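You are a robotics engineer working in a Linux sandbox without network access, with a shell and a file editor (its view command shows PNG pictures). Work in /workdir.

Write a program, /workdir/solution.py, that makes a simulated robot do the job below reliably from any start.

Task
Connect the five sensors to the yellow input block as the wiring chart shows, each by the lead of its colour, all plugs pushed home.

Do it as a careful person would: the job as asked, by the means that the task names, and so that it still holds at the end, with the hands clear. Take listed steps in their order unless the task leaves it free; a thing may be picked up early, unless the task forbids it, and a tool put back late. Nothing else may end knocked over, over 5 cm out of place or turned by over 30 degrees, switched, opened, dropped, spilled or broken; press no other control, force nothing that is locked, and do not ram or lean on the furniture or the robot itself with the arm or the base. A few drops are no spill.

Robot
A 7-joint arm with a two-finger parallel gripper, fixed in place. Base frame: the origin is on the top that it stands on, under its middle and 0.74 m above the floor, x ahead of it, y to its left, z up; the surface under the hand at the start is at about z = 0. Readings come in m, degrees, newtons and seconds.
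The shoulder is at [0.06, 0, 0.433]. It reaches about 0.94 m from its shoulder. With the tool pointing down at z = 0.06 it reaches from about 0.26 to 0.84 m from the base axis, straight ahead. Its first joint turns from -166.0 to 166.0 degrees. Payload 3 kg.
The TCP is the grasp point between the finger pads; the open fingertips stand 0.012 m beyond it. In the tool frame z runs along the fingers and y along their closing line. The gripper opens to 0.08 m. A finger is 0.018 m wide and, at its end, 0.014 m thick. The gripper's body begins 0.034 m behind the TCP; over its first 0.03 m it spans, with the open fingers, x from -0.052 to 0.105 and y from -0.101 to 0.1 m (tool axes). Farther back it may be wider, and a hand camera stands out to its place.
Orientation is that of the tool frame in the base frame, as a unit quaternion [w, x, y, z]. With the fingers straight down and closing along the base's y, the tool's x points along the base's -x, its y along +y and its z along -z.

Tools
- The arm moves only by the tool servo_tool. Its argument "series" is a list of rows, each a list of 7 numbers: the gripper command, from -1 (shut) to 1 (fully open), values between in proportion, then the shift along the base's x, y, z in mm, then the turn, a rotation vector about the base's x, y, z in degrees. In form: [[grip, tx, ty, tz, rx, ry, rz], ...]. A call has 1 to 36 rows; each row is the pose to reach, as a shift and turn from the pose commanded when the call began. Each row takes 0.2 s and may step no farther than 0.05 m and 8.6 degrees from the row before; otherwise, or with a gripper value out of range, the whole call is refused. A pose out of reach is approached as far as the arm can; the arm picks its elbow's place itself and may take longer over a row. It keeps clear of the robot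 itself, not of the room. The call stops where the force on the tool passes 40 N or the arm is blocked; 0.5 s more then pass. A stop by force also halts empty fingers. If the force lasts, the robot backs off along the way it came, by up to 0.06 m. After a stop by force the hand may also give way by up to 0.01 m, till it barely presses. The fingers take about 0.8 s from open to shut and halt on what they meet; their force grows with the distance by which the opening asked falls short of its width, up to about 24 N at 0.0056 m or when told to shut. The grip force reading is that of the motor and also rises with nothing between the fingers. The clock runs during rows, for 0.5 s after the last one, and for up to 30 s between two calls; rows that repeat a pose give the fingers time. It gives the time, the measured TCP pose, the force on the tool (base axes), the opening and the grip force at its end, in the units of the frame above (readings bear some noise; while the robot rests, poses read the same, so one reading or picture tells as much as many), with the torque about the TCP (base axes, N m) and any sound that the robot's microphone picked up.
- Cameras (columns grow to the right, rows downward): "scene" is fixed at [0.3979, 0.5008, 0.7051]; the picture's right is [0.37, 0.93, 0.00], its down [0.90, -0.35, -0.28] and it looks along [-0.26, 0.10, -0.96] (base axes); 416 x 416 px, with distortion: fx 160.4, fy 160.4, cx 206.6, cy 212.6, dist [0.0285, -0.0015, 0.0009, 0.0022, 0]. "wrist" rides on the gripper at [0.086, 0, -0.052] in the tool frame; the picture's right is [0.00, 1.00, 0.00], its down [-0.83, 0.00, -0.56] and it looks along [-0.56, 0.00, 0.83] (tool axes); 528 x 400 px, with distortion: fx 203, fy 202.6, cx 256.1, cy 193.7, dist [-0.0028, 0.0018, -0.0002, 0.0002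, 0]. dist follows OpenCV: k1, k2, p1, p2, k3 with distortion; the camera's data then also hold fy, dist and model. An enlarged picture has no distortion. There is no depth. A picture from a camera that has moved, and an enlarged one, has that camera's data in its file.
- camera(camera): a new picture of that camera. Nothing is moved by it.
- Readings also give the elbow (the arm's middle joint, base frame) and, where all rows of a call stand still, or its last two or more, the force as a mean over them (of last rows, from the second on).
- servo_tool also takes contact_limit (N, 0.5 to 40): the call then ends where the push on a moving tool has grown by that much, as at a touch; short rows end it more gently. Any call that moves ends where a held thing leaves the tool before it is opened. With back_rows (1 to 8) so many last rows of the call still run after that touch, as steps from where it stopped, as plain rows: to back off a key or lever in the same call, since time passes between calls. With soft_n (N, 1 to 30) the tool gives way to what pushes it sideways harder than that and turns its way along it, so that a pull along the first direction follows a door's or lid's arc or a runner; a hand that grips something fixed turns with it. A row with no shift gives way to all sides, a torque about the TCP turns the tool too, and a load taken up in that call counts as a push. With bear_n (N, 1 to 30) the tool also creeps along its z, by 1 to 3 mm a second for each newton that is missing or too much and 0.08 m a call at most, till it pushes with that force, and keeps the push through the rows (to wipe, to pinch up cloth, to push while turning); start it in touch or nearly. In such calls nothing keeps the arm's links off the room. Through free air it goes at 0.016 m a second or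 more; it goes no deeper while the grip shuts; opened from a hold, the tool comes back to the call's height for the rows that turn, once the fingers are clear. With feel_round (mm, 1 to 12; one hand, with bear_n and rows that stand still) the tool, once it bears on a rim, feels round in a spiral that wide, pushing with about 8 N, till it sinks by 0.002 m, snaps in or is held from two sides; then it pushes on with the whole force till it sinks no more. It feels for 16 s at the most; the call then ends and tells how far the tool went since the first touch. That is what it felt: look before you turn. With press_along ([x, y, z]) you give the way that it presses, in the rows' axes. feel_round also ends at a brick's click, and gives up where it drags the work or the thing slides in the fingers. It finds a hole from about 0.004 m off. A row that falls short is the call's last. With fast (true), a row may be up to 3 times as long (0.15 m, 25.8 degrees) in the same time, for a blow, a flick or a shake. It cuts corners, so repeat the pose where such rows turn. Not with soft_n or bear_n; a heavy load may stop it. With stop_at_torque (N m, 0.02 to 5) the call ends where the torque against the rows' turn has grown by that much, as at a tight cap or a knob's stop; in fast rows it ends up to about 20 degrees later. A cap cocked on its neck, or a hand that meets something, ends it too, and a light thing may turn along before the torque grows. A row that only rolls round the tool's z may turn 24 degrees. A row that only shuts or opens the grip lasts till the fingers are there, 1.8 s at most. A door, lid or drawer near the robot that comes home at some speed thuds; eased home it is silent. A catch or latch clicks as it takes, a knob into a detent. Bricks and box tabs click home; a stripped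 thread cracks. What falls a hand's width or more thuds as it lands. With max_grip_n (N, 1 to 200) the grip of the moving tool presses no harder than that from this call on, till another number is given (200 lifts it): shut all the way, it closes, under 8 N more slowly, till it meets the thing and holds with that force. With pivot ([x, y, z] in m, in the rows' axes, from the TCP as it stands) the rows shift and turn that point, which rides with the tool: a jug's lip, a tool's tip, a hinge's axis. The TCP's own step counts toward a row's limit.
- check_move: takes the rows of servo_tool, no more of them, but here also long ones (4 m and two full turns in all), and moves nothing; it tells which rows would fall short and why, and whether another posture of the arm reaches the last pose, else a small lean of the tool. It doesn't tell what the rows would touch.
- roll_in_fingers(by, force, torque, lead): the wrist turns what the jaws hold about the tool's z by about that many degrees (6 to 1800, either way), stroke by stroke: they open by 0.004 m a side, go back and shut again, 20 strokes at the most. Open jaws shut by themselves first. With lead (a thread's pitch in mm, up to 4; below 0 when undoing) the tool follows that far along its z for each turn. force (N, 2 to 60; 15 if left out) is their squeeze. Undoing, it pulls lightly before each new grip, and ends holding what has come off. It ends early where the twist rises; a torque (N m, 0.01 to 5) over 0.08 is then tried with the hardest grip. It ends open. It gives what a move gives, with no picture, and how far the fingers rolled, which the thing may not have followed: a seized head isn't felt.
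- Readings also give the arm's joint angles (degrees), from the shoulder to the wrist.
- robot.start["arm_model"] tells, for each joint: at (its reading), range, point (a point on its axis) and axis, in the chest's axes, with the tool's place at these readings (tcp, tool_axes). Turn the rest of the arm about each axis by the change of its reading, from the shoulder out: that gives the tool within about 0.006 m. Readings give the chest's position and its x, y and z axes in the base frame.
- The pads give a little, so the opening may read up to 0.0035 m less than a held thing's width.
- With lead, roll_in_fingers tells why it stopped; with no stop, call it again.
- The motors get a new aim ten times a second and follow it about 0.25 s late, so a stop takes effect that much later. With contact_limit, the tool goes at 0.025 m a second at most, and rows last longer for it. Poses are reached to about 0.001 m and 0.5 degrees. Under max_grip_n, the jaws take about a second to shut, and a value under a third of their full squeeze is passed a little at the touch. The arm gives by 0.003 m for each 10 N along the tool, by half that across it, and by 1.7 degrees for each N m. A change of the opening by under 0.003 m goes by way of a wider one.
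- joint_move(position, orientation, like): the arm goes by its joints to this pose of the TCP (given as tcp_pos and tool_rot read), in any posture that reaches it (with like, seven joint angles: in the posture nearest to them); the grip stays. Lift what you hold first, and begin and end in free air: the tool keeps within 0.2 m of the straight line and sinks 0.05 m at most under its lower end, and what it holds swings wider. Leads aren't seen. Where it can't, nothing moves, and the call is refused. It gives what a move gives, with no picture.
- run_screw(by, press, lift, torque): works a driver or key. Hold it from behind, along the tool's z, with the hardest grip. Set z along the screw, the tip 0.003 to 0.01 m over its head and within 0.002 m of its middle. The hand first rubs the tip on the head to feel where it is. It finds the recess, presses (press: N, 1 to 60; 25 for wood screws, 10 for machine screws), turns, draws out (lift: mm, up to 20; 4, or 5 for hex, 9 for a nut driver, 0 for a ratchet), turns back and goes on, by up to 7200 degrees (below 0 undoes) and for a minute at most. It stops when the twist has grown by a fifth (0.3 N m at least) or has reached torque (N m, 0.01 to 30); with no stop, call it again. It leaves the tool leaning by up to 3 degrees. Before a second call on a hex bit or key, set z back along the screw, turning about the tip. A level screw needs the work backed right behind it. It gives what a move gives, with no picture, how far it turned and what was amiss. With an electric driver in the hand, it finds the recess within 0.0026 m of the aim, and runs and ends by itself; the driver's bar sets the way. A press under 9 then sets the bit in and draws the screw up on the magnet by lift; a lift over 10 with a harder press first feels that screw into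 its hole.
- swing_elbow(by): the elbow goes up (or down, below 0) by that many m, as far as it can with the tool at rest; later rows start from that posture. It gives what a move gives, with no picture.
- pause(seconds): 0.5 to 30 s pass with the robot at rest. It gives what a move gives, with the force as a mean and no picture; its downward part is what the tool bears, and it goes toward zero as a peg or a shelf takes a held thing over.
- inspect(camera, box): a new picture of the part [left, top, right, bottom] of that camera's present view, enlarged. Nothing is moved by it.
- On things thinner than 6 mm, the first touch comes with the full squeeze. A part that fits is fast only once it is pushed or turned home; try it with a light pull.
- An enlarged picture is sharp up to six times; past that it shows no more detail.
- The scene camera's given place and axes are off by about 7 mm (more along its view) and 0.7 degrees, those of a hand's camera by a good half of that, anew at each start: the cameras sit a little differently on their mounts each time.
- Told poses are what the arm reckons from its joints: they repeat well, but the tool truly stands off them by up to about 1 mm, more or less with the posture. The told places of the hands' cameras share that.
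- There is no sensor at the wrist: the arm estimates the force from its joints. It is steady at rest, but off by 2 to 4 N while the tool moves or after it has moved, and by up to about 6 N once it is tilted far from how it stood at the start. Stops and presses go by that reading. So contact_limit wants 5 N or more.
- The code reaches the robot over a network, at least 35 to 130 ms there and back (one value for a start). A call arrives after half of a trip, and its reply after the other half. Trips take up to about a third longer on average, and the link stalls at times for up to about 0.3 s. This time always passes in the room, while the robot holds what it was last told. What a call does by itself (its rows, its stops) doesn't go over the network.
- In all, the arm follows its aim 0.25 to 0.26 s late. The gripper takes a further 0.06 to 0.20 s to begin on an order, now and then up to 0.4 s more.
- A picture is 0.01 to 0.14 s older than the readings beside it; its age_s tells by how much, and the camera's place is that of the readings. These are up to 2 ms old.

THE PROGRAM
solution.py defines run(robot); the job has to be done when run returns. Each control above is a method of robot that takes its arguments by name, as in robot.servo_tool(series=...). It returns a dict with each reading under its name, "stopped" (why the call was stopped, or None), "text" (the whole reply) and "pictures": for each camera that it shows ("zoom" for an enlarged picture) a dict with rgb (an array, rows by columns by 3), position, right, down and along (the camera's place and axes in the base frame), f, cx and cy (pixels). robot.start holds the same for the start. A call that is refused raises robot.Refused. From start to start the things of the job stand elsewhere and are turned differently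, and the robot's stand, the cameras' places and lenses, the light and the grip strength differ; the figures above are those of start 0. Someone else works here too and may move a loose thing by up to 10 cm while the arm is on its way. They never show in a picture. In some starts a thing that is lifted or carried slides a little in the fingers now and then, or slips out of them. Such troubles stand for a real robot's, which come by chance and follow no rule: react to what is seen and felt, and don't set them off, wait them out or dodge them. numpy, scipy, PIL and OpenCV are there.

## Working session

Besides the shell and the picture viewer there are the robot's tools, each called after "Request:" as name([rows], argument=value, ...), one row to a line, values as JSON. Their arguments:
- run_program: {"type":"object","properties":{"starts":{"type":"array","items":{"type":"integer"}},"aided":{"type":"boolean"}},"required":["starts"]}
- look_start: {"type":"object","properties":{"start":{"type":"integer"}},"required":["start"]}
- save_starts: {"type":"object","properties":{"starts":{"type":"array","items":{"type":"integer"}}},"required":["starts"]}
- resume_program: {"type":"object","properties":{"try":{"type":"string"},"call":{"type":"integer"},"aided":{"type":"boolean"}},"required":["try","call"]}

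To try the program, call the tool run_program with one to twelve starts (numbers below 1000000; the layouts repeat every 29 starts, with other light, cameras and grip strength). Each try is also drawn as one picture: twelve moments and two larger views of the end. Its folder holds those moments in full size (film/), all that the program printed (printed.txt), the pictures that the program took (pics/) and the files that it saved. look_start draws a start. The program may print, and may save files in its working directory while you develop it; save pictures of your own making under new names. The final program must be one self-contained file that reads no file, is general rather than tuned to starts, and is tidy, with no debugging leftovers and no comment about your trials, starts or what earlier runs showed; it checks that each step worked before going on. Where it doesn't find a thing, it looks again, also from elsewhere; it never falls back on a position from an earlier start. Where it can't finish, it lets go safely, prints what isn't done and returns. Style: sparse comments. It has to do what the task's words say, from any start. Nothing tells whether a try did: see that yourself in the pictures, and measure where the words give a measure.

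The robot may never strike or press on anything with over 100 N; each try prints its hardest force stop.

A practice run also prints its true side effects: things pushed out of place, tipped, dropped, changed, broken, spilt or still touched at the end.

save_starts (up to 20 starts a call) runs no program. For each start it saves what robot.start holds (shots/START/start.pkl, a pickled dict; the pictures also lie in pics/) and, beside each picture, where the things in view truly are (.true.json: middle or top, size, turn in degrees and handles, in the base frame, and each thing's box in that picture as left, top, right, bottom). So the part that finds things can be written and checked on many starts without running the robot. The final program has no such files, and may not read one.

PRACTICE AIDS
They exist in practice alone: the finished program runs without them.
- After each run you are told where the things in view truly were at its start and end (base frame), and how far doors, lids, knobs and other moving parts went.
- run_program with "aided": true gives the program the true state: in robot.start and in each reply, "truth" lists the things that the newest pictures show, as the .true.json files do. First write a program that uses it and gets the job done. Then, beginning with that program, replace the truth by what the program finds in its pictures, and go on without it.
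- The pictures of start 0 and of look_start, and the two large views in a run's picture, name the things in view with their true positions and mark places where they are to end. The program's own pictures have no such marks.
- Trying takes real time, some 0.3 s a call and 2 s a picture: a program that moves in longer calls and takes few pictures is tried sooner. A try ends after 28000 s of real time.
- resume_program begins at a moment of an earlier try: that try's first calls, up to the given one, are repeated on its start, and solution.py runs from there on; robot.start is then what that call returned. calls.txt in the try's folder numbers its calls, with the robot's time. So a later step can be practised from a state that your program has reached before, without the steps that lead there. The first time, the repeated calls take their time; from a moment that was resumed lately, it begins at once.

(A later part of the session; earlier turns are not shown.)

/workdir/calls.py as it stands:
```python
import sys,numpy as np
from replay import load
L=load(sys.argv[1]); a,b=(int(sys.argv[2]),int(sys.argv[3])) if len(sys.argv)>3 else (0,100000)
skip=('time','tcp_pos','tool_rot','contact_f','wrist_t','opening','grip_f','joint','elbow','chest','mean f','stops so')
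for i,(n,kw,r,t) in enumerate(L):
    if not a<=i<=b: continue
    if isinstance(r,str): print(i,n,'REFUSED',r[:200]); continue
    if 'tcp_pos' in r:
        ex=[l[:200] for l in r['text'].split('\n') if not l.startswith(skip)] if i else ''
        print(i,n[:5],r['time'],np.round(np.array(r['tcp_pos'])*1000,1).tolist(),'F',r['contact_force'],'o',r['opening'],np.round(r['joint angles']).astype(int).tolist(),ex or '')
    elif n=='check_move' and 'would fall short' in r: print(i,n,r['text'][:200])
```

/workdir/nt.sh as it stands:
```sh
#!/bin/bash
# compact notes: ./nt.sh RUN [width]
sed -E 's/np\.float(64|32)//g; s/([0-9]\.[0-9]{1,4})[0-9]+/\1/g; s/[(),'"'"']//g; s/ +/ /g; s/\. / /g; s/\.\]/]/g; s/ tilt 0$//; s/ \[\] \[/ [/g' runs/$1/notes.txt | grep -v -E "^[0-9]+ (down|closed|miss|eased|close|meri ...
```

Request:
run_program(starts=[146,152,154,155,158,159,163,164,166,167,168,171])

```text
start 146: the program ran to its end; ended at 474 s after 382 calls; force stops 0; side effects: none; picture: runs/039_start146/film.png
truly, at the start (base frame, m): red lead middle [0.453, 0.407, 0.005]; red plug middle [0.35, 0.437, 0.006], turned 56.0 degrees; red plug middle [0.348, 0.471, 0.006], turned 66.0 degrees; yellow lead middle [0.251, 0.119, 0.002]; yellow plug middle [0.201, 0.224, 0.006], turned 15.0 degrees; yellow plug middle [0.242, 0.235, 0.006], turned 15.0 degrees; blue lead middle [0.482, 0.435, 0.002]; blue plug middle [0.398, 0.516, 0.006], turned 41.0 degrees; blue plug middle [0.432, 0.539, 0.006], turned 36.0 degrees; white lead middle [0.397, 0.289, 0.002]; white plug middle [0.304, 0.357, 0.006], turned 43.0 degrees; white plug middle [0.334, 0.386, 0.006], turned 43.0 degrees; orange lead middle [0.329, 0.268, 0.002]; orange plug middle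 [0.226, 0.32, 0.006], turned 52.0 degrees; orange plug middle [0.251, 0.354, 0.006], turned 52.0 degrees; wiring chart middle [0.166, 0.575, 0.145], turned 45.0 degrees
truly, at the end (base frame, m): red lead middle [0.27, 0.355, 0.021]; red plug middle [0.113, 0.305, 0.045], turned 46.0 degrees; red plug middle [0.321, 0.513, 0.045], turned 45.0 degrees; yellow lead middle [0.301, 0.381, 0.022]; yellow plug middle [0.145, 0.336, 0.045], turned 45.0 degrees; yellow plug middle [0.346, 0.538, 0.045], turned 45.0 degrees; blue lead middle [0.336, 0.429, 0.027]; blue plug middle [0.177, 0.368, 0.045], turned 46.0 degrees; blue plug middle [0.396, 0.587, 0.045], turned 45.0 degrees; white lead middle [0.327, 0.366, 0.02]; white plug middle [0.208, 0.4, 0.045], turned 45.0 degrees; white plug middle [0.297, 0.488, 0.045], turned 45.0 degrees; orange lead middle [0.376, 0.423, 0.023]; orange plug middle [0.24, 0.432, 0.045], turned 45.0 degrees; orange plug middle [0.371, 0.563, 0.045], turned 45.0 degrees; wiring chart middle [0.166, 0.575, 0.145], turned 45.0 degrees
All five leads are connected and all ten plugs are home.
setbacks [0.0, 0.5, 0.0, 2.5, 0.5]

start 152: the program ran to its end; ended at 474 s after 368 calls; force stops 0; side effects: none; picture: runs/039_start152/film.png
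truly, at the start (base frame, m): red lead middle [0.525, -0.003, 0.002]; red plug middle [0.527, 0.113, 0.006], turned -11.0 degrees; red plug middle [0.568, 0.104, 0.006], turned -11.0 degrees; yellow lead middle [0.239, 0.02, 0.002]; blue lead middle [0.659, 0.013, 0.002]; blue plug middle [0.667, 0.128, 0.006], turned -15.0 degrees; blue plug middle [0.708, 0.118, 0.006], turned -15.0 degrees; white lead middle [0.423, -0.021, 0.002]; white plug middle [0.424, 0.095, 0.006], turned -11.0 degrees; white plug middle [0.465, 0.087, 0.006], turned -11.0 degrees; orange lead middle [0.354, 0.018, 0.002]; orange plug middle [0.38, 0.131, 0.006], turned -3.0 degrees; wiring chart middle [0.45, 0.332, 0.145], turned 0.0 degrees
truly, at the end (base frame, m): red lead middle [0.392, 0.109, 0.024]; red plug middle [0.245, 0.186, 0.045], turned 1.0 degrees; red plug middle [0.54, 0.186, 0.045], turned -1.0 degrees; yellow lead middle [0.432, 0.107, 0.022]; yellow plug middle [0.29, 0.186, 0.045], turned 0.0 degrees; yellow plug middle [0.575, 0.186, 0.045], turned -1.0 degrees; blue lead middle [0.49, 0.116, 0.028]; blue plug middle [0.335, 0.186, 0.045], turned 1.0 degrees; blue plug middle [0.645, 0.186, 0.045], turned -1.0 degrees; white lead middle [0.44, 0.078, 0.021]; white plug middle [0.38, 0.186, 0.045], turned 0.0 degrees; white plug middle [0.505, 0.186, 0.045], turned 0.0 degrees; orange lead middle [0.515, 0.083, 0.024]; orange plug middle [0.425, 0.186, 0.045], turned 0.0 degrees; orange plug middle [0.61, 0.186, 0.045], turned 0.0 degrees; wiring chart middle [0.45, 0.332, 0.145], turned 0.0 degrees
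All five leads are connected and all ten plugs are home.
setbacks [0.5, 0.5, 0.0, 1.0, 0.5]

start 154: the program ran to its end; ended at 438 s after 339 calls; force stops 0; side effects: none; picture: runs/039_start154/film.png
truly, at the start (base frame, m): red lead middle [0.611, -0.012, 0.002]; red plug middle [0.578, 0.099, 0.006], turned 6.0 degrees; red plug middle [0.62, 0.104, 0.006], turned 6.0 degrees; yellow lead middle [0.339, -0.007, 0.002]; yellow plug middle [0.315, 0.106, 0.006], turned 1.0 degrees; yellow plug middle [0.357, 0.107, 0.006], turned 1.0 degrees; blue lead middle [0.689, -0.011, 0.002]; blue plug middle [0.653, 0.099, 0.006], turned 8.0 degrees; blue plug middle [0.695, 0.104, 0.006], turned 8.0 degrees; white lead middle [0.543, 0.014, 0.002]; white plug middle [0.496, 0.12, 0.006], turned 13.0 degrees; white plug middle [0.537, 0.13, 0.006], turned 13.0 degrees; orange lead middle [0.463, 0.004, 0.002]; orange plug middle [0.402, 0.102, 0.006], turned 21.0 degrees; orange plug middle [0.441, 0.118, 0.006], turned 21.0 degrees
truly, at the end (base frame, m): red lead middle [0.443, 0.108, 0.025]; red plug middle [0.295, 0.186, 0.045], turned 0.0 degrees; red plug middle [0.59, 0.186, 0.045], turned 0.0 degrees; yellow lead middle [0.483, 0.107, 0.022]; yellow plug middle [0.34, 0.186, 0.045], turned 0.0 degrees; yellow plug middle [0.625, 0.186, 0.045], turned 0.0 degrees; blue lead middle [0.539, 0.118, 0.025]; blue plug middle [0.385, 0.186, 0.045], turned 0.0 degrees; blue plug middle [0.695, 0.186, 0.045], turned -1.0 degrees; white lead middle [0.491, 0.077, 0.022]; white plug middle [0.43, 0.186, 0.045], turned 0.0 degrees; white plug middle [0.555, 0.186, 0.045], turned 0.0 degrees; orange lead middle [0.567, 0.084, 0.022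]; orange plug middle [0.475, 0.186, 0.045], turned 0.0 degrees; orange plug middle [0.66, 0.186, 0.045], turned 0.0 degrees; wiring chart middle [0.5, 0.332, 0.145], turned 0.0 degrees
All five leads are connected and all ten plugs are home.
setbacks [0.5, 0.5, 0.0, 0.0, 0.5]

start 155: the program ran to its end; ended at 547 s after 419 calls; force stops 0; side effects: none; picture: runs/039_start155/film.png
truly, at the start (base frame, m): red lead middle [0.525, 0.031, 0.002]; red plug middle [0.52, 0.147, 0.006], turned -8.0 degrees; red plug middle [0.562, 0.14, 0.006], turned -8.0 degrees; yellow lead middle [0.245, 0.032, 0.002]; yellow plug middle [0.251, 0.147, 0.006], turned 7.0 degrees; blue lead middle [0.75, 0.05, 0.002]; blue plug middle [0.676, 0.139, 0.006], turned 29.0 degrees; blue plug middle [0.713, 0.16, 0.006], turned 29.0 degrees; white lead middle [0.463, -0.034, 0.002]; white plug middle [0.428, 0.076, 0.006], turned 7.0 degrees; white plug middle [0.47, 0.081, 0.006], turned 7.0 degrees; orange lead middle [0.405, 0.024, 0.002]; orange plug middle [0.36, 0.122, 0.006], turned 27.0 degrees; orange plug middle [0.398, 0.142, 0.006], turned 27.0 degrees; wiring chart middle [0.45, 0.332, 0.145], turned 0.0 degrees
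truly, at the end (base frame, m): red lead middle [0.392, 0.109, 0.024]; red plug middle [0.245, 0.185, 0.045], turned -1.0 degrees; red plug middle [0.54, 0.186, 0.045], turned 0.0 degrees; yellow lead middle [0.432, 0.107, 0.022]; yellow plug middle [0.29, 0.186, 0.045], turned 0.0 degrees; yellow plug middle [0.575, 0.186, 0.045], turned 0.0 degrees; blue lead middle [0.49, 0.118, 0.024]; blue plug middle [0.335, 0.186, 0.045], turned 1.0 degrees; blue plug middle [0.645, 0.186, 0.045], turned 0.0 degrees; white lead middle [0.441, 0.078, 0.02]; white plug middle [0.38, 0.186, 0.045], turned 1.0 degrees; white plug middle [0.505, 0.186, 0.045], turned 0.0 degrees; orange lead middle [0.507, 0.084, 0.025]; orange plug middle [0.425, 0.186, 0.045], turned 0.0 degrees; orange plug middle [0.61, 0.186, 0.045], turned 0.0 degrees; wiring chart middle [0.45, 0.332, 0.145], turned 0.0 degrees
All five leads are connected and all ten plugs are home.
setbacks [0.5, 0.5, 2.5, 0.0, 0.5]

start 158: the program ran to its end; ended at 619 s after 471 calls; force stops 0; side effects: none; picture: runs/039_start158/film.png
truly, at the start (base frame, m): red lead middle [0.485, 0.423, 0.004]; red plug middle [0.38, 0.444, 0.006], turned -95.0 degrees; red plug middle [0.385, 0.482, 0.007], turned -122.0 degrees; yellow lead middle [0.388, 0.151, -0.003]; yellow plug middle [0.297, 0.221, 0.006], turned 42.0 degrees; yellow plug middle [0.328, 0.25, 0.007], turned 41.0 degrees; blue lead middle [0.569, 0.547, 0.002]; blue plug middle [0.456, 0.57, 0.006], turned 68.0 degrees; blue plug middle [0.472, 0.609, 0.006], turned 68.0 degrees; white lead middle [0.398, 0.349, 0.002]; white plug middle [0.287, 0.395, 0.006], turned 64.0 degrees; white plug middle [0.316, 0.421,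 0.006], turned 58.0 degrees; orange lead middle [0.327, 0.258, 0.019]; orange plug middle [0.231, 0.3, 0.006], turned 60.0 degrees; orange plug middle [0.252, 0.336, 0.006], turned 60.0 degrees; wiring chart middle [0.155, 0.553, 0.145], turned 45.0 degrees
truly, at the end (base frame, m): red lead middle [0.271, 0.356, 0.025]; red plug middle [0.321, 0.513, 0.044], turned -135.0 degrees; red plug middle [0.113, 0.305, 0.045], turned -134.0 degrees; yellow lead middle [0.302, 0.382, 0.022]; yellow plug middle [0.145, 0.336, 0.044], turned 44.0 degrees; yellow plug middle [0.346, 0.538, 0.045], turned 44.0 degrees; blue lead middle [0.334, 0.429, 0.025]; blue plug middle [0.176, 0.368, 0.045], turned 45.0 degrees; blue plug middle [0.395, 0.587, 0.045], turned 43.0 degrees; white lead middle [0.333, 0.373, 0.028]; white plug middle [0.297, 0.488, 0.045], turned -135.0 degrees; white plug middle [0.208, 0.4, 0.045], turned 45.0 degrees; orange lead middle [0.373, 0.423, 0.032]; orange plug middle [0.24, 0.432, 0.045], turned 45.0 degrees; orange plug middle [0.371, 0.563, 0.045], turned 45.0 degrees; wiring chart middle [0.155, 0.553, 0.145], turned 45.0 degrees
Not done: the yellow lead is not home in sensor 2 from the left.
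setbacks [1.0, 0.5, 2.5, 0.0, 0.5]

start 159: the program ran to its end; ended at 444 s after 345 calls; force stops 0; side effects: none; picture: runs/039_start159/film.png
truly, at the start (base frame, m): red lead middle [0.616, -0.011, 0.002]; red plug middle [0.606, 0.104, 0.006], turned -5.0 degrees; red plug middle [0.648, 0.1, 0.006], turned -5.0 degrees; yellow lead middle [0.318, -0.031, 0.002]; yellow plug middle [0.362, 0.076, 0.006], turned -12.0 degrees; blue lead middle [0.808, -0.018, 0.002]; blue plug middle [0.73, 0.067, 0.006], turned 32.0 degrees; blue plug middle [0.766, 0.09, 0.006], turned 32.0 degrees; white lead middle [0.561, -0.073, 0.002]; white plug middle [0.52, 0.036, 0.006], turned 10.0 degrees; white plug middle [0.562, 0.043, 0.006], turned 10.0 degrees; orange lead middle [0.452, -0.027, 0.002]; orange plug middle [0.417, 0.083, 0.006], turned 7.0 degrees; orange plug middle [0.459, 0.089, 0.006], turned 7.0 degrees; wiring chart middle [0.55, 0.282, 0.145], turned 0.0 degrees
truly, at the end (base frame, m): red lead middle [0.492, 0.059, 0.023]; red plug middle [0.345, 0.136, 0.045], turned 0.0 degrees; red plug middle [0.64, 0.136, 0.045], turned 0.0 degrees; yellow lead middle [0.532, 0.057, 0.022]; yellow plug middle [0.39, 0.136, 0.045], turned 0.0 degrees; yellow plug middle [0.675, 0.136, 0.045], turned 0.0 degrees; blue lead middle [0.59, 0.068, 0.024]; blue plug middle [0.435, 0.136, 0.045], turned 0.0 degrees; blue plug middle [0.745, 0.136, 0.045], turned 0.0 degrees; white lead middle [0.54, 0.028, 0.02]; white plug middle [0.48, 0.136, 0.045], turned 0.0 degrees; white plug middle [0.605, 0.136, 0.045], turned 0.0 degrees; orange lead middle [0.615, 0.033, 0.023]; orange plug middle [0.525, 0.136, 0.045], turned 0.0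 degrees; orange plug middle [0.71, 0.136, 0.045], turned 0.0 degrees; wiring chart middle [0.55, 0.282, 0.145], turned 0.0 degrees
All five leads are connected and all ten plugs are home.
setbacks [0.5, 0.5, 0.0, 0.0, 0.5]

start 163: the program ran to its end; ended at 484 s after 353 calls; force stops 0; side effects: none; picture: runs/039_start163/film.png
truly, at the start (base frame, m): red lead middle [0.566, 0.015, 0.002]; red plug middle [0.559, 0.13, 0.006], turned -7.0 degrees; red plug middle [0.601, 0.125, 0.006], turned -7.0 degrees; yellow lead middle [0.372, -0.025, 0.003]; yellow plug middle [0.31, 0.077, 0.006], turned 22.0 degrees; yellow plug middle [0.346, 0.082, 0.006], turned 26.0 degrees; blue lead middle [0.71, -0.001, 0.002]; blue plug middle [0.652, 0.099, 0.006], turned 20.0 degrees; blue plug middle [0.692, 0.113, 0.006], turned 20.0 degrees; white lead middle [0.45, 0.007, 0.005]; white plug middle [0.476, 0.125, 0.006], turned -21.0 degrees; white plug middle [0.505, 0.101, 0.006], turned -14.0 degrees; orange lead middle [0.389, 0.025, 0.006]; orange plug middle [0.387, 0.132, 0.007], turned -173.0 degrees; orange plug middle [0.421, 0.136, 0.006], turned 159.0 degrees; wiring chart middle [0.507, 0.334, 0.145], turned 1.0 degrees
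truly, at the end (base frame, m): red lead middle [0.442, 0.11, 0.022]; red plug middle [0.295, 0.186, 0.045], turned 0.0 degrees; red plug middle [0.59, 0.186, 0.045], turned 0.0 degrees; yellow lead middle [0.482, 0.106, 0.023]; yellow plug middle [0.34, 0.185, 0.044], turned 0.0 degrees; yellow plug middle [0.625, 0.186, 0.045], turned 0.0 degrees; blue lead middle [0.541, 0.116, 0.027]; blue plug middle [0.385, 0.186, 0.045], turned 1.0 degrees; blue plug middle [0.695, 0.186, 0.045], turned 0.0 degrees; white lead middle [0.491, 0.077, 0.021]; white plug middle [0.43, 0.185, 0.044], turned 0.0 degrees; white plug middle [0.555, 0.186, 0.045], turned 0.0 degrees; orange lead middle [0.569, 0.084, 0.026]; orange plug middle [0.66, 0.186, 0.045], turned -180.0 degrees; orange plug middle [0.475, 0.186, 0.045], turned -180.0 degrees; wiring chart middle [0.507, 0.334, 0.145], turned 1.0 degrees
All five leads are connected and all ten plugs are home.
setbacks [0.0, 1.0, 0.0, 0.0, 0.5]

start 164: the program ran to its end; ended at 523 s after 383 calls; force stops 0; side effects: none; picture: runs/039_start164/film.png
truly, at the start (base frame, m): red lead middle [0.53, -0.025, 0.005]; red plug middle [0.492, 0.078, 0.007], turned -155.0 degrees; red plug middle [0.525, 0.09, 0.006], turned 180.0 degrees; yellow lead middle [0.348, -0.011, 0.004]; yellow plug middle [0.298, 0.093, 0.006], turned 39.0 degrees; blue lead middle [0.614, 0.011, 0.002]; blue plug middle [0.619, 0.126, 0.006], turned -13.0 degrees; blue plug middle [0.66, 0.117, 0.006], turned -13.0 degrees; white lead middle [0.456, 0.013, 0.002]; white plug middle [0.428, 0.126, 0.006], turned 3.0 degrees; white plug middle [0.47, 0.128, 0.006], turned 3.0 degrees; orange lead middle [0.347,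 -0.03, 0.005]; orange plug middle [0.355, 0.085, 0.007], turned -15.0 degrees; orange plug middle [0.397, 0.074, 0.006], turned -13.0 degrees; wiring chart middle [0.45, 0.332, 0.145], turned 0.0 degrees
truly, at the end (base frame, m): red lead middle [0.39, 0.115, 0.036]; red plug middle [0.245, 0.186, 0.045], turned 180.0 degrees; red plug middle [0.54, 0.186, 0.045], turned 180.0 degrees; yellow lead middle [0.429, 0.109, 0.028]; yellow plug middle [0.575, 0.185, 0.044], turned 0.0 degrees; yellow plug middle [0.29, 0.186, 0.045], turned 0.0 degrees; blue lead middle [0.489, 0.118, 0.023]; blue plug middle [0.335, 0.186, 0.045], turned 1.0 degrees; blue plug middle [0.645, 0.186, 0.045], turned -1.0 degrees; white lead middle [0.449, 0.079, 0.028]; white plug middle [0.505, 0.186, 0.045], turned -180.0 degrees; white plug middle [0.38, 0.186, 0.045], turned 0.0 degrees; orange lead middle [0.517, 0.085, 0.02]; orange plug middle [0.425, 0.186, 0.045], turned 0.0 degrees; orange plug middle [0.61, 0.186, 0.045], turned 0.0 degrees; wiring chart middle [0.45, 0.332, 0.145], turned 0.0 degrees
All five leads are connected and all ten plugs are home.
setbacks [1.0, 0.0, 0.0, 0.0, 0.5]

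start 166: the program ran to its end; ended at 489 s after 392 calls; force stops 0; side effects: none; picture: runs/039_start166/film.png
truly, at the start (base frame, m): red lead middle [0.431, 0.36, 0.002]; red plug middle [0.345, 0.438, 0.006], turned 37.0 degrees; red plug middle [0.378, 0.463, 0.006], turned 37.0 degrees; yellow lead middle [0.287, 0.195, 0.002]; yellow plug middle [0.187, 0.256, 0.006], turned 53.0 degrees; yellow plug middle [0.209, 0.276, 0.006], turned 55.0 degrees; blue lead middle [0.514, 0.421, 0.002]; blue plug middle [0.444, 0.513, 0.006], turned 27.0 degrees; blue plug middle [0.482, 0.532, 0.006], turned 27.0 degrees; white lead middle [0.374, 0.32, 0.002]; white plug middle [0.277, 0.384, 0.006], turned 46.0 degrees; white plug middle [0.306, 0.414, 0.006], turned 46.0 degrees; orange lead middle [0.299, 0.234, 0.006]; orange plug middle [0.239, 0.322, 0.007], turned -133.0 degrees; orange plug middle [0.249, 0.338, 0.006], turned -159.0 degrees; wiring chart middle [0.155, 0.553, 0.145], turned 45.0 degrees
truly, at the end (base frame, m): red lead middle [0.27, 0.355, 0.022]; red plug middle [0.113, 0.305, 0.045], turned 46.0 degrees; red plug middle [0.321, 0.513, 0.045], turned 45.0 degrees; yellow lead middle [0.301, 0.382, 0.023]; yellow plug middle [0.145, 0.336, 0.046], turned 46.0 degrees; yellow plug middle [0.346, 0.538, 0.045], turned 45.0 degrees; blue lead middle [0.334, 0.43, 0.024]; blue plug middle [0.176, 0.368, 0.045], turned 46.0 degrees; blue plug middle [0.396, 0.587, 0.045], turned 45.0 degrees; white lead middle [0.328, 0.366, 0.022]; white plug middle [0.208, 0.4, 0.045], turned 45.0 degrees; white plug middle [0.297, 0.488, 0.045], turned 45.0 degrees; orange lead middle [0.376, 0.423, 0.026]; orange plug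 middle [0.371, 0.563, 0.045], turned -135.0 degrees; orange plug middle [0.24, 0.432, 0.045], turned -135.0 degrees; wiring chart middle [0.155, 0.553, 0.145], turned 45.0 degrees
All five leads are connected and all ten plugs are home.
setbacks [0.5, 1.0, 0.5, 0.0, 0.5]

start 167: the program ran to its end; ended at 475 s after 382 calls; force stops 0; side effects: none; picture: runs/039_start167/film.png
truly, at the start (base frame, m): red lead middle [0.44, 0.403, 0.002]; red plug middle [0.342, 0.465, 0.006], turned 47.0 degrees; red plug middle [0.371, 0.496, 0.006], turned 47.0 degrees; yellow lead middle [0.29, 0.209, 0.002]; yellow plug middle [0.176, 0.227, 0.006], turned 71.0 degrees; yellow plug middle [0.19, 0.266, 0.006], turned 71.0 degrees; blue lead middle [0.559, 0.515, 0.002]; blue plug middle [0.451, 0.557, 0.006], turned 59.0 degrees; blue plug middle [0.473, 0.593, 0.006], turned 59.0 degrees; white lead middle [0.424, 0.312, 0.002]; white plug middle [0.319, 0.36, 0.006], turned 55.0 degrees; white plug middle [0.344, 0.395, 0.006], turned 55.0 degrees; orange lead middle [0.375, 0.255, 0.002]; orange plug middle [0.265, 0.289, 0.006], turned 62.0 degrees; orange plug middle [0.285, 0.326, 0.006], turned 62.0 degrees; wiring chart middle [0.158, 0.566, 0.145], turned 45.0 degrees
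truly, at the end (base frame, m): red lead middle [0.272, 0.354, 0.027]; red plug middle [0.113, 0.304, 0.045], turned 45.0 degrees; red plug middle [0.321, 0.513, 0.045], turned 45.0 degrees; yellow lead middle [0.302, 0.38, 0.025]; yellow plug middle [0.145, 0.336, 0.045], turned 45.0 degrees; yellow plug middle [0.346, 0.538, 0.045], turned 45.0 degrees; blue lead middle [0.334, 0.429, 0.024]; blue plug middle [0.176, 0.368, 0.045], turned 45.0 degrees; blue plug middle [0.395, 0.587, 0.045], turned 44.0 degrees; white lead middle [0.332, 0.372, 0.027]; white plug middle [0.296, 0.488, 0.045], turned -135.0 degrees; white plug middle [0.208, 0.4, 0.045], turned 44.0 degrees; orange lead middle [0.376, 0.424, 0.02]; orange plug middle [0.24, 0.432, 0.045], turned 45.0 degrees; orange plug middle [0.371, 0.562, 0.045], turned 44.0 degrees; wiring chart middle [0.158, 0.566, 0.145], turned 45.0 degrees
All five leads are connected and all ten plugs are home.
setbacks [0.5, 0.0, 2.5, 0.0, 0.5]

start 168: the program ran to its end; ended at 480 s after 355 calls; force stops 0; side effects: none; picture: runs/039_start168/film.png
truly, at the start (base frame, m): red lead middle [0.607, -0.027, 0.002]; red plug middle [0.577, 0.085, 0.006], turned 4.0 degrees; red plug middle [0.619, 0.088, 0.006], turned 4.0 degrees; yellow lead middle [0.224, 0.039, 0.002]; yellow plug middle [0.264, 0.147, 0.006], turned -31.0 degrees; yellow plug middle [0.3, 0.126, 0.006], turned -31.0 degrees; blue lead middle [0.789, 0.116, 0.002]; blue plug middle [0.797, 0.231, 0.006], turned 7.0 degrees; white lead middle [0.479, -0.03, 0.002]; white plug middle [0.495, 0.085, 0.006], turned -19.0 degrees; white plug middle [0.535, 0.071, 0.006], turned -19.0 degrees; orange lead middle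 [0.419, 0.016, 0.002]; orange plug middle [0.415, 0.132, 0.006], turned -9.0 degrees; orange plug middle [0.456, 0.125, 0.006], turned -9.0 degrees; wiring chart middle [0.5, 0.332, 0.145], turned 0.0 degrees
truly, at the end (base frame, m): red lead middle [0.443, 0.109, 0.024]; red plug middle [0.295, 0.186, 0.045], turned 0.0 degrees; red plug middle [0.59, 0.186, 0.045], turned 0.0 degrees; yellow lead middle [0.481, 0.107, 0.021]; yellow plug middle [0.34, 0.186, 0.045], turned 0.0 degrees; yellow plug middle [0.625, 0.186, 0.045], turned 0.0 degrees; blue lead middle [0.541, 0.115, 0.028]; blue plug middle [0.385, 0.186, 0.045], turned 1.0 degrees; blue plug middle [0.695, 0.186, 0.045], turned 0.0 degrees; white lead middle [0.49, 0.077, 0.021]; white plug middle [0.43, 0.186, 0.045], turned 0.0 degrees; white plug middle [0.555, 0.186, 0.045], turned 0.0 degrees; orange lead middle [0.567, 0.083, 0.022]; orange plug middle [0.475, 0.186, 0.045], turned 0.0 degrees; orange plug middle [0.66, 0.186, 0.045], turned 0.0 degrees; wiring chart middle [0.5, 0.332, 0.145], turned 0.0 degrees
All five leads are connected and all ten plugs are home.
setbacks [0.0, 0.5, 0.0, 0.5, 0.5]

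start 171: the program ran to its end; ended at 452 s after 346 calls; force stops 0; side effects: none; picture: runs/039_start171/film.png
truly, at the start (base frame, m): red lead middle [0.645, -0.123, 0.002]; red plug middle [0.605, -0.013, 0.006], turned 9.0 degrees; red plug middle [0.647, -0.007, 0.006], turned 9.0 degrees; yellow lead middle [0.35, -0.163, 0.002]; yellow plug middle [0.37, -0.049, 0.006], turned -21.0 degrees; yellow plug middle [0.414, -0.066, 0.006], turned -20.0 degrees; blue lead middle [0.753, -0.097, 0.002]; blue plug middle [0.756, 0.018, 0.006], turned -12.0 degrees; blue plug middle [0.798, 0.01, 0.006], turned -12.0 degrees; white lead middle [0.584, -0.062, 0.002]; white plug middle [0.534, 0.033, 0.006], turned 33.0 degrees; white plug middle [0.569, 0.056, 0.006], turned 33.0 degrees; orange lead middle [0.421, -0.09, 0.003]; orange plug middle [0.434, 0.021, 0.006], turned -22.0 degrees; orange plug middle [0.477, 0.016, 0.006], turned -20.0 degrees; wiring chart middle [0.55, 0.232, 0.145], turned 0.0 degrees
truly, at the end (base frame, m): red lead middle [0.492, 0.009, 0.023]; red plug middle [0.345, 0.086, 0.045], turned 0.0 degrees; red plug middle [0.64, 0.086, 0.045], turned 0.0 degrees; yellow lead middle [0.533, 0.007, 0.022]; yellow plug middle [0.39, 0.086, 0.045], turned 0.0 degrees; yellow plug middle [0.675, 0.086, 0.045], turned -1.0 degrees; blue lead middle [0.589, 0.018, 0.024]; blue plug middle [0.435, 0.086, 0.045], turned 0.0 degrees; blue plug middle [0.745, 0.086, 0.045], turned -1.0 degrees; white lead middle [0.525, -0.02, 0.023]; white plug middle [0.48, 0.086, 0.045], turned 0.0 degrees; white plug middle [0.605, 0.086, 0.045], turned 0.0 degrees; orange lead middle [0.617, -0.016, 0.022]; orange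 plug middle [0.525, 0.086, 0.045], turned 0.0 degrees; orange plug middle [0.71, 0.086, 0.045], turned 0.0 degrees; wiring chart middle [0.55, 0.232, 0.145], turned 0.0 degrees
All five leads are connected and all ten plugs are home.
setbacks [0.5, 0.5, 0.0, 0.0, 0.5]
```

```bash
cd /workdir && ./nt.sh 039_start158 180 | tail -42; grep -h -E "short|not grasped|failed|inhand|felt|not there|no room|no roll|flipped|farther" runs/039_start*/notes.txt | cut -c1-100 | awk '{print $2,$3}' | sed -E 's/ [-0-9.]+$//' | sort | uniq -c; python3 - <<'E'
import cv2,glob,numpy as np
fs=sorted(glob.glob('runs/039_start158/pics/*zoom.png'))[-2:]
ims=[cv2.imread(f) for f in fs]; print(fs,[i.shape for i in ims])
cv2.imwrite('tmp/a.png',cv2.resize(ims[0],None,fx=2,fy=2,interpolation=cv2.INTER_CUBIC))
E
```

```text
200 drag yellow index 10 [-111 286] -5 to [-51 281] lift 0.0 merit 12.5
216 look [o [-145 83 19] y [-41 206 0 -148 197 23] w [5 74 14 -33 72 19]]
217 pick yellow [-41 206] 0 turn 0 gap 0.00 tilt 0 roll 0
220 regrasp turn 0 gap 0.00 tilt 0 roll 0
223 hang [-137 219] spot [-194 155] socket 7 side -1
244 look [o [-147 81 27] y [7] [-179 203 91] w [5 74 13 -33 72 19]]
245 pick yellow [-179 203] 91 turn 0 gap 0.00 tilt 0 roll 0
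248 regrasp turn 0 gap 0.00 tilt 0 roll 0
257 bore [-0.3 -4.2 2.3] [ 10.3 -13.5 10.2] 0.010
261 press again 1 None
266 bore again [snap]
276 look [o [-147 79 36] w [6 74 15 -33 72 19]]
277 drag orange index 40 [-87 251] -89 to [-67 384] lift 0.0 merit 13.9
292 look [o [-127 216 24 -74 206 18] w [5 73 14 -33 72 17]]
293 pick orange [-127 216] 24 turn 0 gap 0.00 tilt 0 roll 0
296 regrasp turn 0 gap 0.00 tilt 0 roll 0
299 hang [-55 232] spot [214 190] socket 4 side 0
322 look [o [4] [181 217 -95] w [5 74 14 -33 72 18]]
323 pick orange [181 217] -95 turn 0 gap 0.00 tilt 0 roll 0
326 regrasp turn 0 gap 0.00 tilt 0 roll 0
346 look [w [5 73 14 -33 72 25]]
347 drag white index 38 [ 23 268] 86 to [ 37 418] lift 0.0 merit 14.0
363 look [w [39 227 12 -19 230 6]]
364 pick white [ 39 227] 12 turn 0 gap 0.00 tilt 0 roll 0
367 regrasp turn 0 gap 0.00 tilt 0 roll 0
370 hang [ 52 233] spot [174 190] socket 3 side 0
396 look [w [3] [147 222 -90]]
397 pick white [147 222] -90 turn 0 gap 0.00 tilt 0 roll 0
400 regrasp turn 0 gap 0.00 tilt 0 roll 0
421 look []
424 gaps [0.2 1.8 0.2 0.1 0.1] skew [-0.9 -1.4 -0.5 -0.2 0.1]
427 gaps [-0 0.8 -0.5 0.2 -0.5] skew [-0.3 -0.3 -0.1 -0.1 0.8]
427 press again 1 None
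432 bore again []
443 look []
446 gaps [ 0.2 1.7 0.2 0.1 -0 ] skew [-0.8 -1 -0.3 -0 0.2]
448 gaps [ 0.3 1.2 -0 0.5 -0.2] skew [-0.6 -0.5 -0.1 -0.1 0.9]
448 press again 1 None
453 bore again []
464 look []
467 gaps [ 0.1 1.3 -0 -0.1 -0.2] skew [-0.6 -0.7 -0 0.4 0.7]
469 gaps [-0.2 0.6 -0.5 -0 -0.7] skew [-0.5 -0.4 -0.1 -0.1 0.7]
      2 felt ['snap']
      9 flipped False
      7 no room
      2 not grasped
     10 short
['runs/039_start158/pics/515_zoom.png', 'runs/039_start158/pics/517_zoom.png'] [(399, 528, 3), (399, 528, 3)]
```

View /workdir/tmp/a.png

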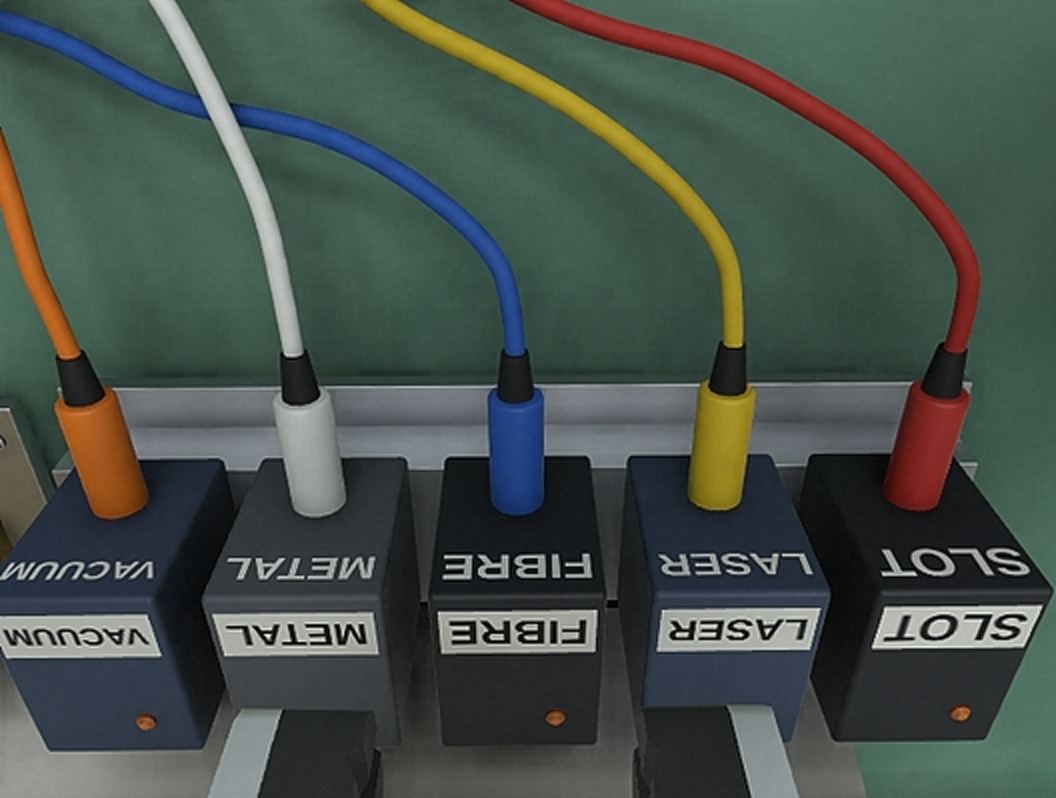

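```bash
cd /workdir && for d in runs/039_start*; do grep -H -B1 -A2 -E "^[0-9]+ (short|not grasped|felt|no room|press again)" $d/notes.txt | sed -E 's#runs/039_start##; s#/notes.txt##' | grep -v -E "choices|look|^--" | cut -c1-130; done | head -120
```

```text
146-79 close [2.  0.5] 0.5 1.58
146:79 no room from close
146-89 close [1.9 0.9] 0.2 1.58
146:89 no room from close
152-80 close [ 1.1 -0.4] 0.7 1.58
152:80 no room from close
155-38 close [1.2 0.2] -0.5 1.59
155:38 no room from close
155-55 close [1.4 0.1] -0.5 1.59
155:55 no room from close
158-79 regrasp turn 0 gap 0.002 tilt 0 roll 0
158:81 short 1.9 F 3.0
158-82 down 1.5 F 6.6
158:82 not grasped 0.0242 1.5
158-96 regrasp turn 0 gap 0.002 tilt 0 roll 0
158:98 short 2.5 F -0.4
158:99 short 2.4 F -1.1
158-100 down 2.4 F -0.8
158:100 not grasped 0.0245 2.4
158-177 regrasp turn 0 gap 0.0043 tilt 0 roll 0
158:179 short 0.9 F -0.7
158-180 down -0.3 F -0.7
158-181 closed 0.0105
158-186 pushed [] [ 0.4  9.6 -0.5] [ 1.1 -2.9  0.4] 0.0105
158:187 felt ['snap'] [-0.2  0.3 -3.1] [ 1.2 -1.6 -1.2] 0.0105
158-188 bore ['snap'] [-0.2  0.1 -2.8] [ 12.8 -19.4   4. ] 0.0105
158-257 bore [] [-0.3 -4.2  2.3] [ 10.3 -13.5  10.2] 0.0109
158:261 press again 1 None
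158-263 carry to 1 roll 0
158-266 bore again ['snap']
158-427 gaps [-0.   0.8 -0.5  0.2 -0.5] skew [-0.3 -0.3 -0.1 -0.1  0.8]
158:427 press again 1 None
158-429 carry to 1 roll 0
158-432 bore again []
158-448 gaps [ 0.3  1.2 -0.   0.5 -0.2] skew [-0.6 -0.5 -0.1 -0.1  0.9]
158:448 press again 1 None
158-450 carry to 1 roll 0
158-453 bore again []
159-81 regrasp turn -10 gap 0.002 tilt 0 roll 0
159:83 short 0.9 F -0.2
159-84 down -0.4 F 0.1
159-85 closed 0.0108
159-129 drag red index 32 [ 66. 231.] -27 to [ 55. 351.] lift 0.0 merit 13.5
159:133 short 0.9 F 0.3
159-134 down -0.0 F -0.5
159-135 closed 0.0032
159-246 regrasp turn 0 gap 0.002 tilt 0 roll 0
159:248 short 0.9 F -0.8
159-249 down -0.3 F -1.2
159-250 closed 0.0108
164-166 regrasp turn 0 gap 0.002 tilt 0 roll 0
164:168 short 3.0 F -0.3
164-169 down 0.4 F -0.3
164-170 closed 0.0109
164-351 gaps [ 0.5  0.5  2.1  0.4 -0. ] skew [-0.5  0.1  0.6  0.3  1. ]
164:351 press again 0 None
164-354 carry to 0 roll 12
164-357 bore again []
164:361 press again 7 None
164-363 carry to 7 roll 0
164-366 bore again []
167-80 close [4.  1.9] -0.8 1.6
167:85 no room from close
167-100 close [3.8 2.1] -0.7 1.6
167:105 no room from close
168-80 regrasp turn 0 gap 0.0043 tilt 0 roll 0
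168:82 short 1.0 F -0.8
168-83 down 0.3 F -0.9
168-84 closed 0.0106
168-271 drag white index 38 [-63. 308.] 59 to [-101.  390.] lift 0.0 merit 15.1
168:275 short 1.0 F 0.6
168-276 down -0.2 F 0.5
168-277 closed 0.003
171-187 pushed [] [0.1 6.  0.1] [ -0.2 -11.4   0.8] 0.0104
171:188 felt ['snap'] [0.1 2.  0.2] [-0.2 -0.8 -0.2] 0.0104
171-189 bore ['snap'] [0.1 1.7 0.2] [ -2.5 -23.1   2. ] 0.0104
```

```bash
cd /workdir && python3 calls.py 039_start158 78 104 | cut -c1-200; sed -n '/^73 /,/^125 /p' runs/039_start158/notes.txt | cut -c1-170 | head -30;  python3 calls.py 039_start164 166 170 | cut -c1-200; grep gaps runs/039_start164/notes.txt; cat tmp/scn.py
```

```text
80 servo 106.9 [297.6, 217.8, 26.2] F [-0.3, -0.6, 0.7] o 0.0245 [52, 41, -16, 154, -38, -18, -56] 
81 servo 108.5 [298.2, 217.3, 15.9] F [-1.6, -0.7, 3.7] o 0.0242 [53, 44, -16, 153, -37, -20, -56] 
82 servo 109.3 [298.2, 217.4, 15.5] F [-2.4, -1.5, 7.3] o 0.0242 [53, 44, -17, 153, -37, -20, -56] 
83 servo 110.1 [298.2, 217.3, 15.5] F [-2.5, -1.6, 7.0] o 0.0242 [53, 44, -17, 153, -37, -20, -56] 
84 servo 111.1 [298.3, 216.5, 34.9] F [-0.9, -0.5, -1.3] o 0.0245 [51, 39, -16, 155, -38, -17, -56] 
85 servo 112.3 [297.9, 216.7, 35.2] F [-1.5, -0.7, -0.7] o 0.0446 [51, 39, -16, 155, -38, -17, -56] 
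86 servo 113.7 [308.9, 226.9, 151.3] F [-1.1, 0.0, -0.3] o 0.0446 [13, 10, 21, 164, -30, 7, -69] 
87 servo 115.8 [340.0, 388.9, 307.1] F [-1.6, 0.2, 0.1] o 0.0304 [23, 2, 36, 136, -27, 51, -57] 
88 swing 116.7 [340.0, 388.8, 307.2] F [-1.4, 0.2, -0.2] o 0.0304 [23, 2, 36, 136, -27, 51, -57] ['out of reach, approached as far as the arm can: row 1']
94 servo 122.3 [338.9, 243.4, 75.5] F [-1.1, -0.1, 0.2] o 0.0245 [26, 30, 3, 149, -59, 2, -48] 
97 servo 124.1 [340.2, 244.8, 26.1] F [-1.7, -0.4, 1.3] o 0.0245 [39, 41, -9, 143, -64, -7, -40] 
98 servo 125.7 [339.2, 244.0, 16.5] F [-0.5, -0.7, 0.9] o 0.0245 [42, 43, -12, 142, -64, -9, -39] ["stopped in row 5: the force on the tool changed by as much as was asked; the commanded pose now lies
99 servo 126.8 [339.4, 244.1, 16.4] F [-0.7, -0.8, 0.2] o 0.0245 [42, 43, -12, 142, -64, -9, -39] ["stopped in row 1: the force on the tool changed by as much as was asked; the commanded pose now lies
100 servo 128.0 [339.4, 244.2, 16.4] F [-0.7, -0.6, 0.5] o 0.0245 [42, 43, -12, 142, -64, -9, -39] ["stopped in row 1: the force on the tool changed by as much as was asked; the commanded pose now lie
101 servo 128.9 [339.4, 244.2, 16.4] F [-0.6, -0.6, 0.5] o 0.0245 [42, 43, -12, 142, -64, -9, -39] 
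102 servo 130.1 [338.9, 243.9, 38.3] F [-0.5, 0.0, -0.8] o 0.0245 [37, 38, -7, 144, -64, -5, -41] 
103 servo 131.1 [339.1, 244.0, 38.3] F [-0.2, 0.1, -0.6] o 0.0446 [37, 38, -7, 144, -64, -5, -41] 
104 servo 132.5 [339.4, 243.6, 149.7] F [0.3, -0.4, -1.3] o 0.0446 [3, 15, 29, 158, -38, 12, -67] 
167 servo 243.3 [738.0, -50.7, 29.0] F [1.0, 0.8, 1.4] o 0.0238 [11, 63, -17, 86, 27, 35, -13] 
168 servo 244.9 [737.4, -51.7, 17.0] F [0.4, 0.9, 1.1] o 0.0238 [11, 64, -17, 85, 27, 34, -13] 
169 servo 245.7 [737.3, -51.6, 14.4] F [0.8, 0.8, 1.1] o 0.0238 [10, 65, -16, 85, 27, 34, -13] 
170 servo 246.7 [737.2, -51.7, 14.3] F [0.6, 1.0, 1.2] o 0.0109 [10, 65, -16, 85, 27, 34, -13] 
349 gaps [ 1.7 -0.2 -0.  -0.1 -0. ] skew [ 0.1 -0.3 -0.5 -0.1 -0. ]
351 gaps [ 0.5  0.5  2.1  0.4 -0. ] skew [-0.5  0.1  0.6  0.3  1. ]
378 gaps [0.3 0.2 0.4 0.3 0.2] skew [-0.3 -0.2 -0.3  0.1  0.2]
380 gaps [ 0.4  0.4  1.6  0.4 -0. ] skew [-0.5  0.1 -0.3  0.2  0.8]
import sys; sys.path.insert(0,'.'); sys.path.insert(0,'tmp')
from dry2 import *
S.note=lambda *a:None
ims=[]
for a in sys.argv[1:]:
    run,i=a.split(':')
    j=job_at(run,int(i)); j.look((0,0.18)); sc=j.scene; p=sc.plan
    im=draw(S,p,[q for l in sc.unfinished for q in l.loose],[q.path for l in sc.unfinished for q in l.loose],photo=True)
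    edge=p.solid&~cv2.erode(p.solid.astype(np.uint8),np.ones((3,3))).astype(bool)
    im[edge]=(0,255,255)
    ims.append(label(im[110:480,150:790],a[4:]))
sheet(ims,n=2)
```

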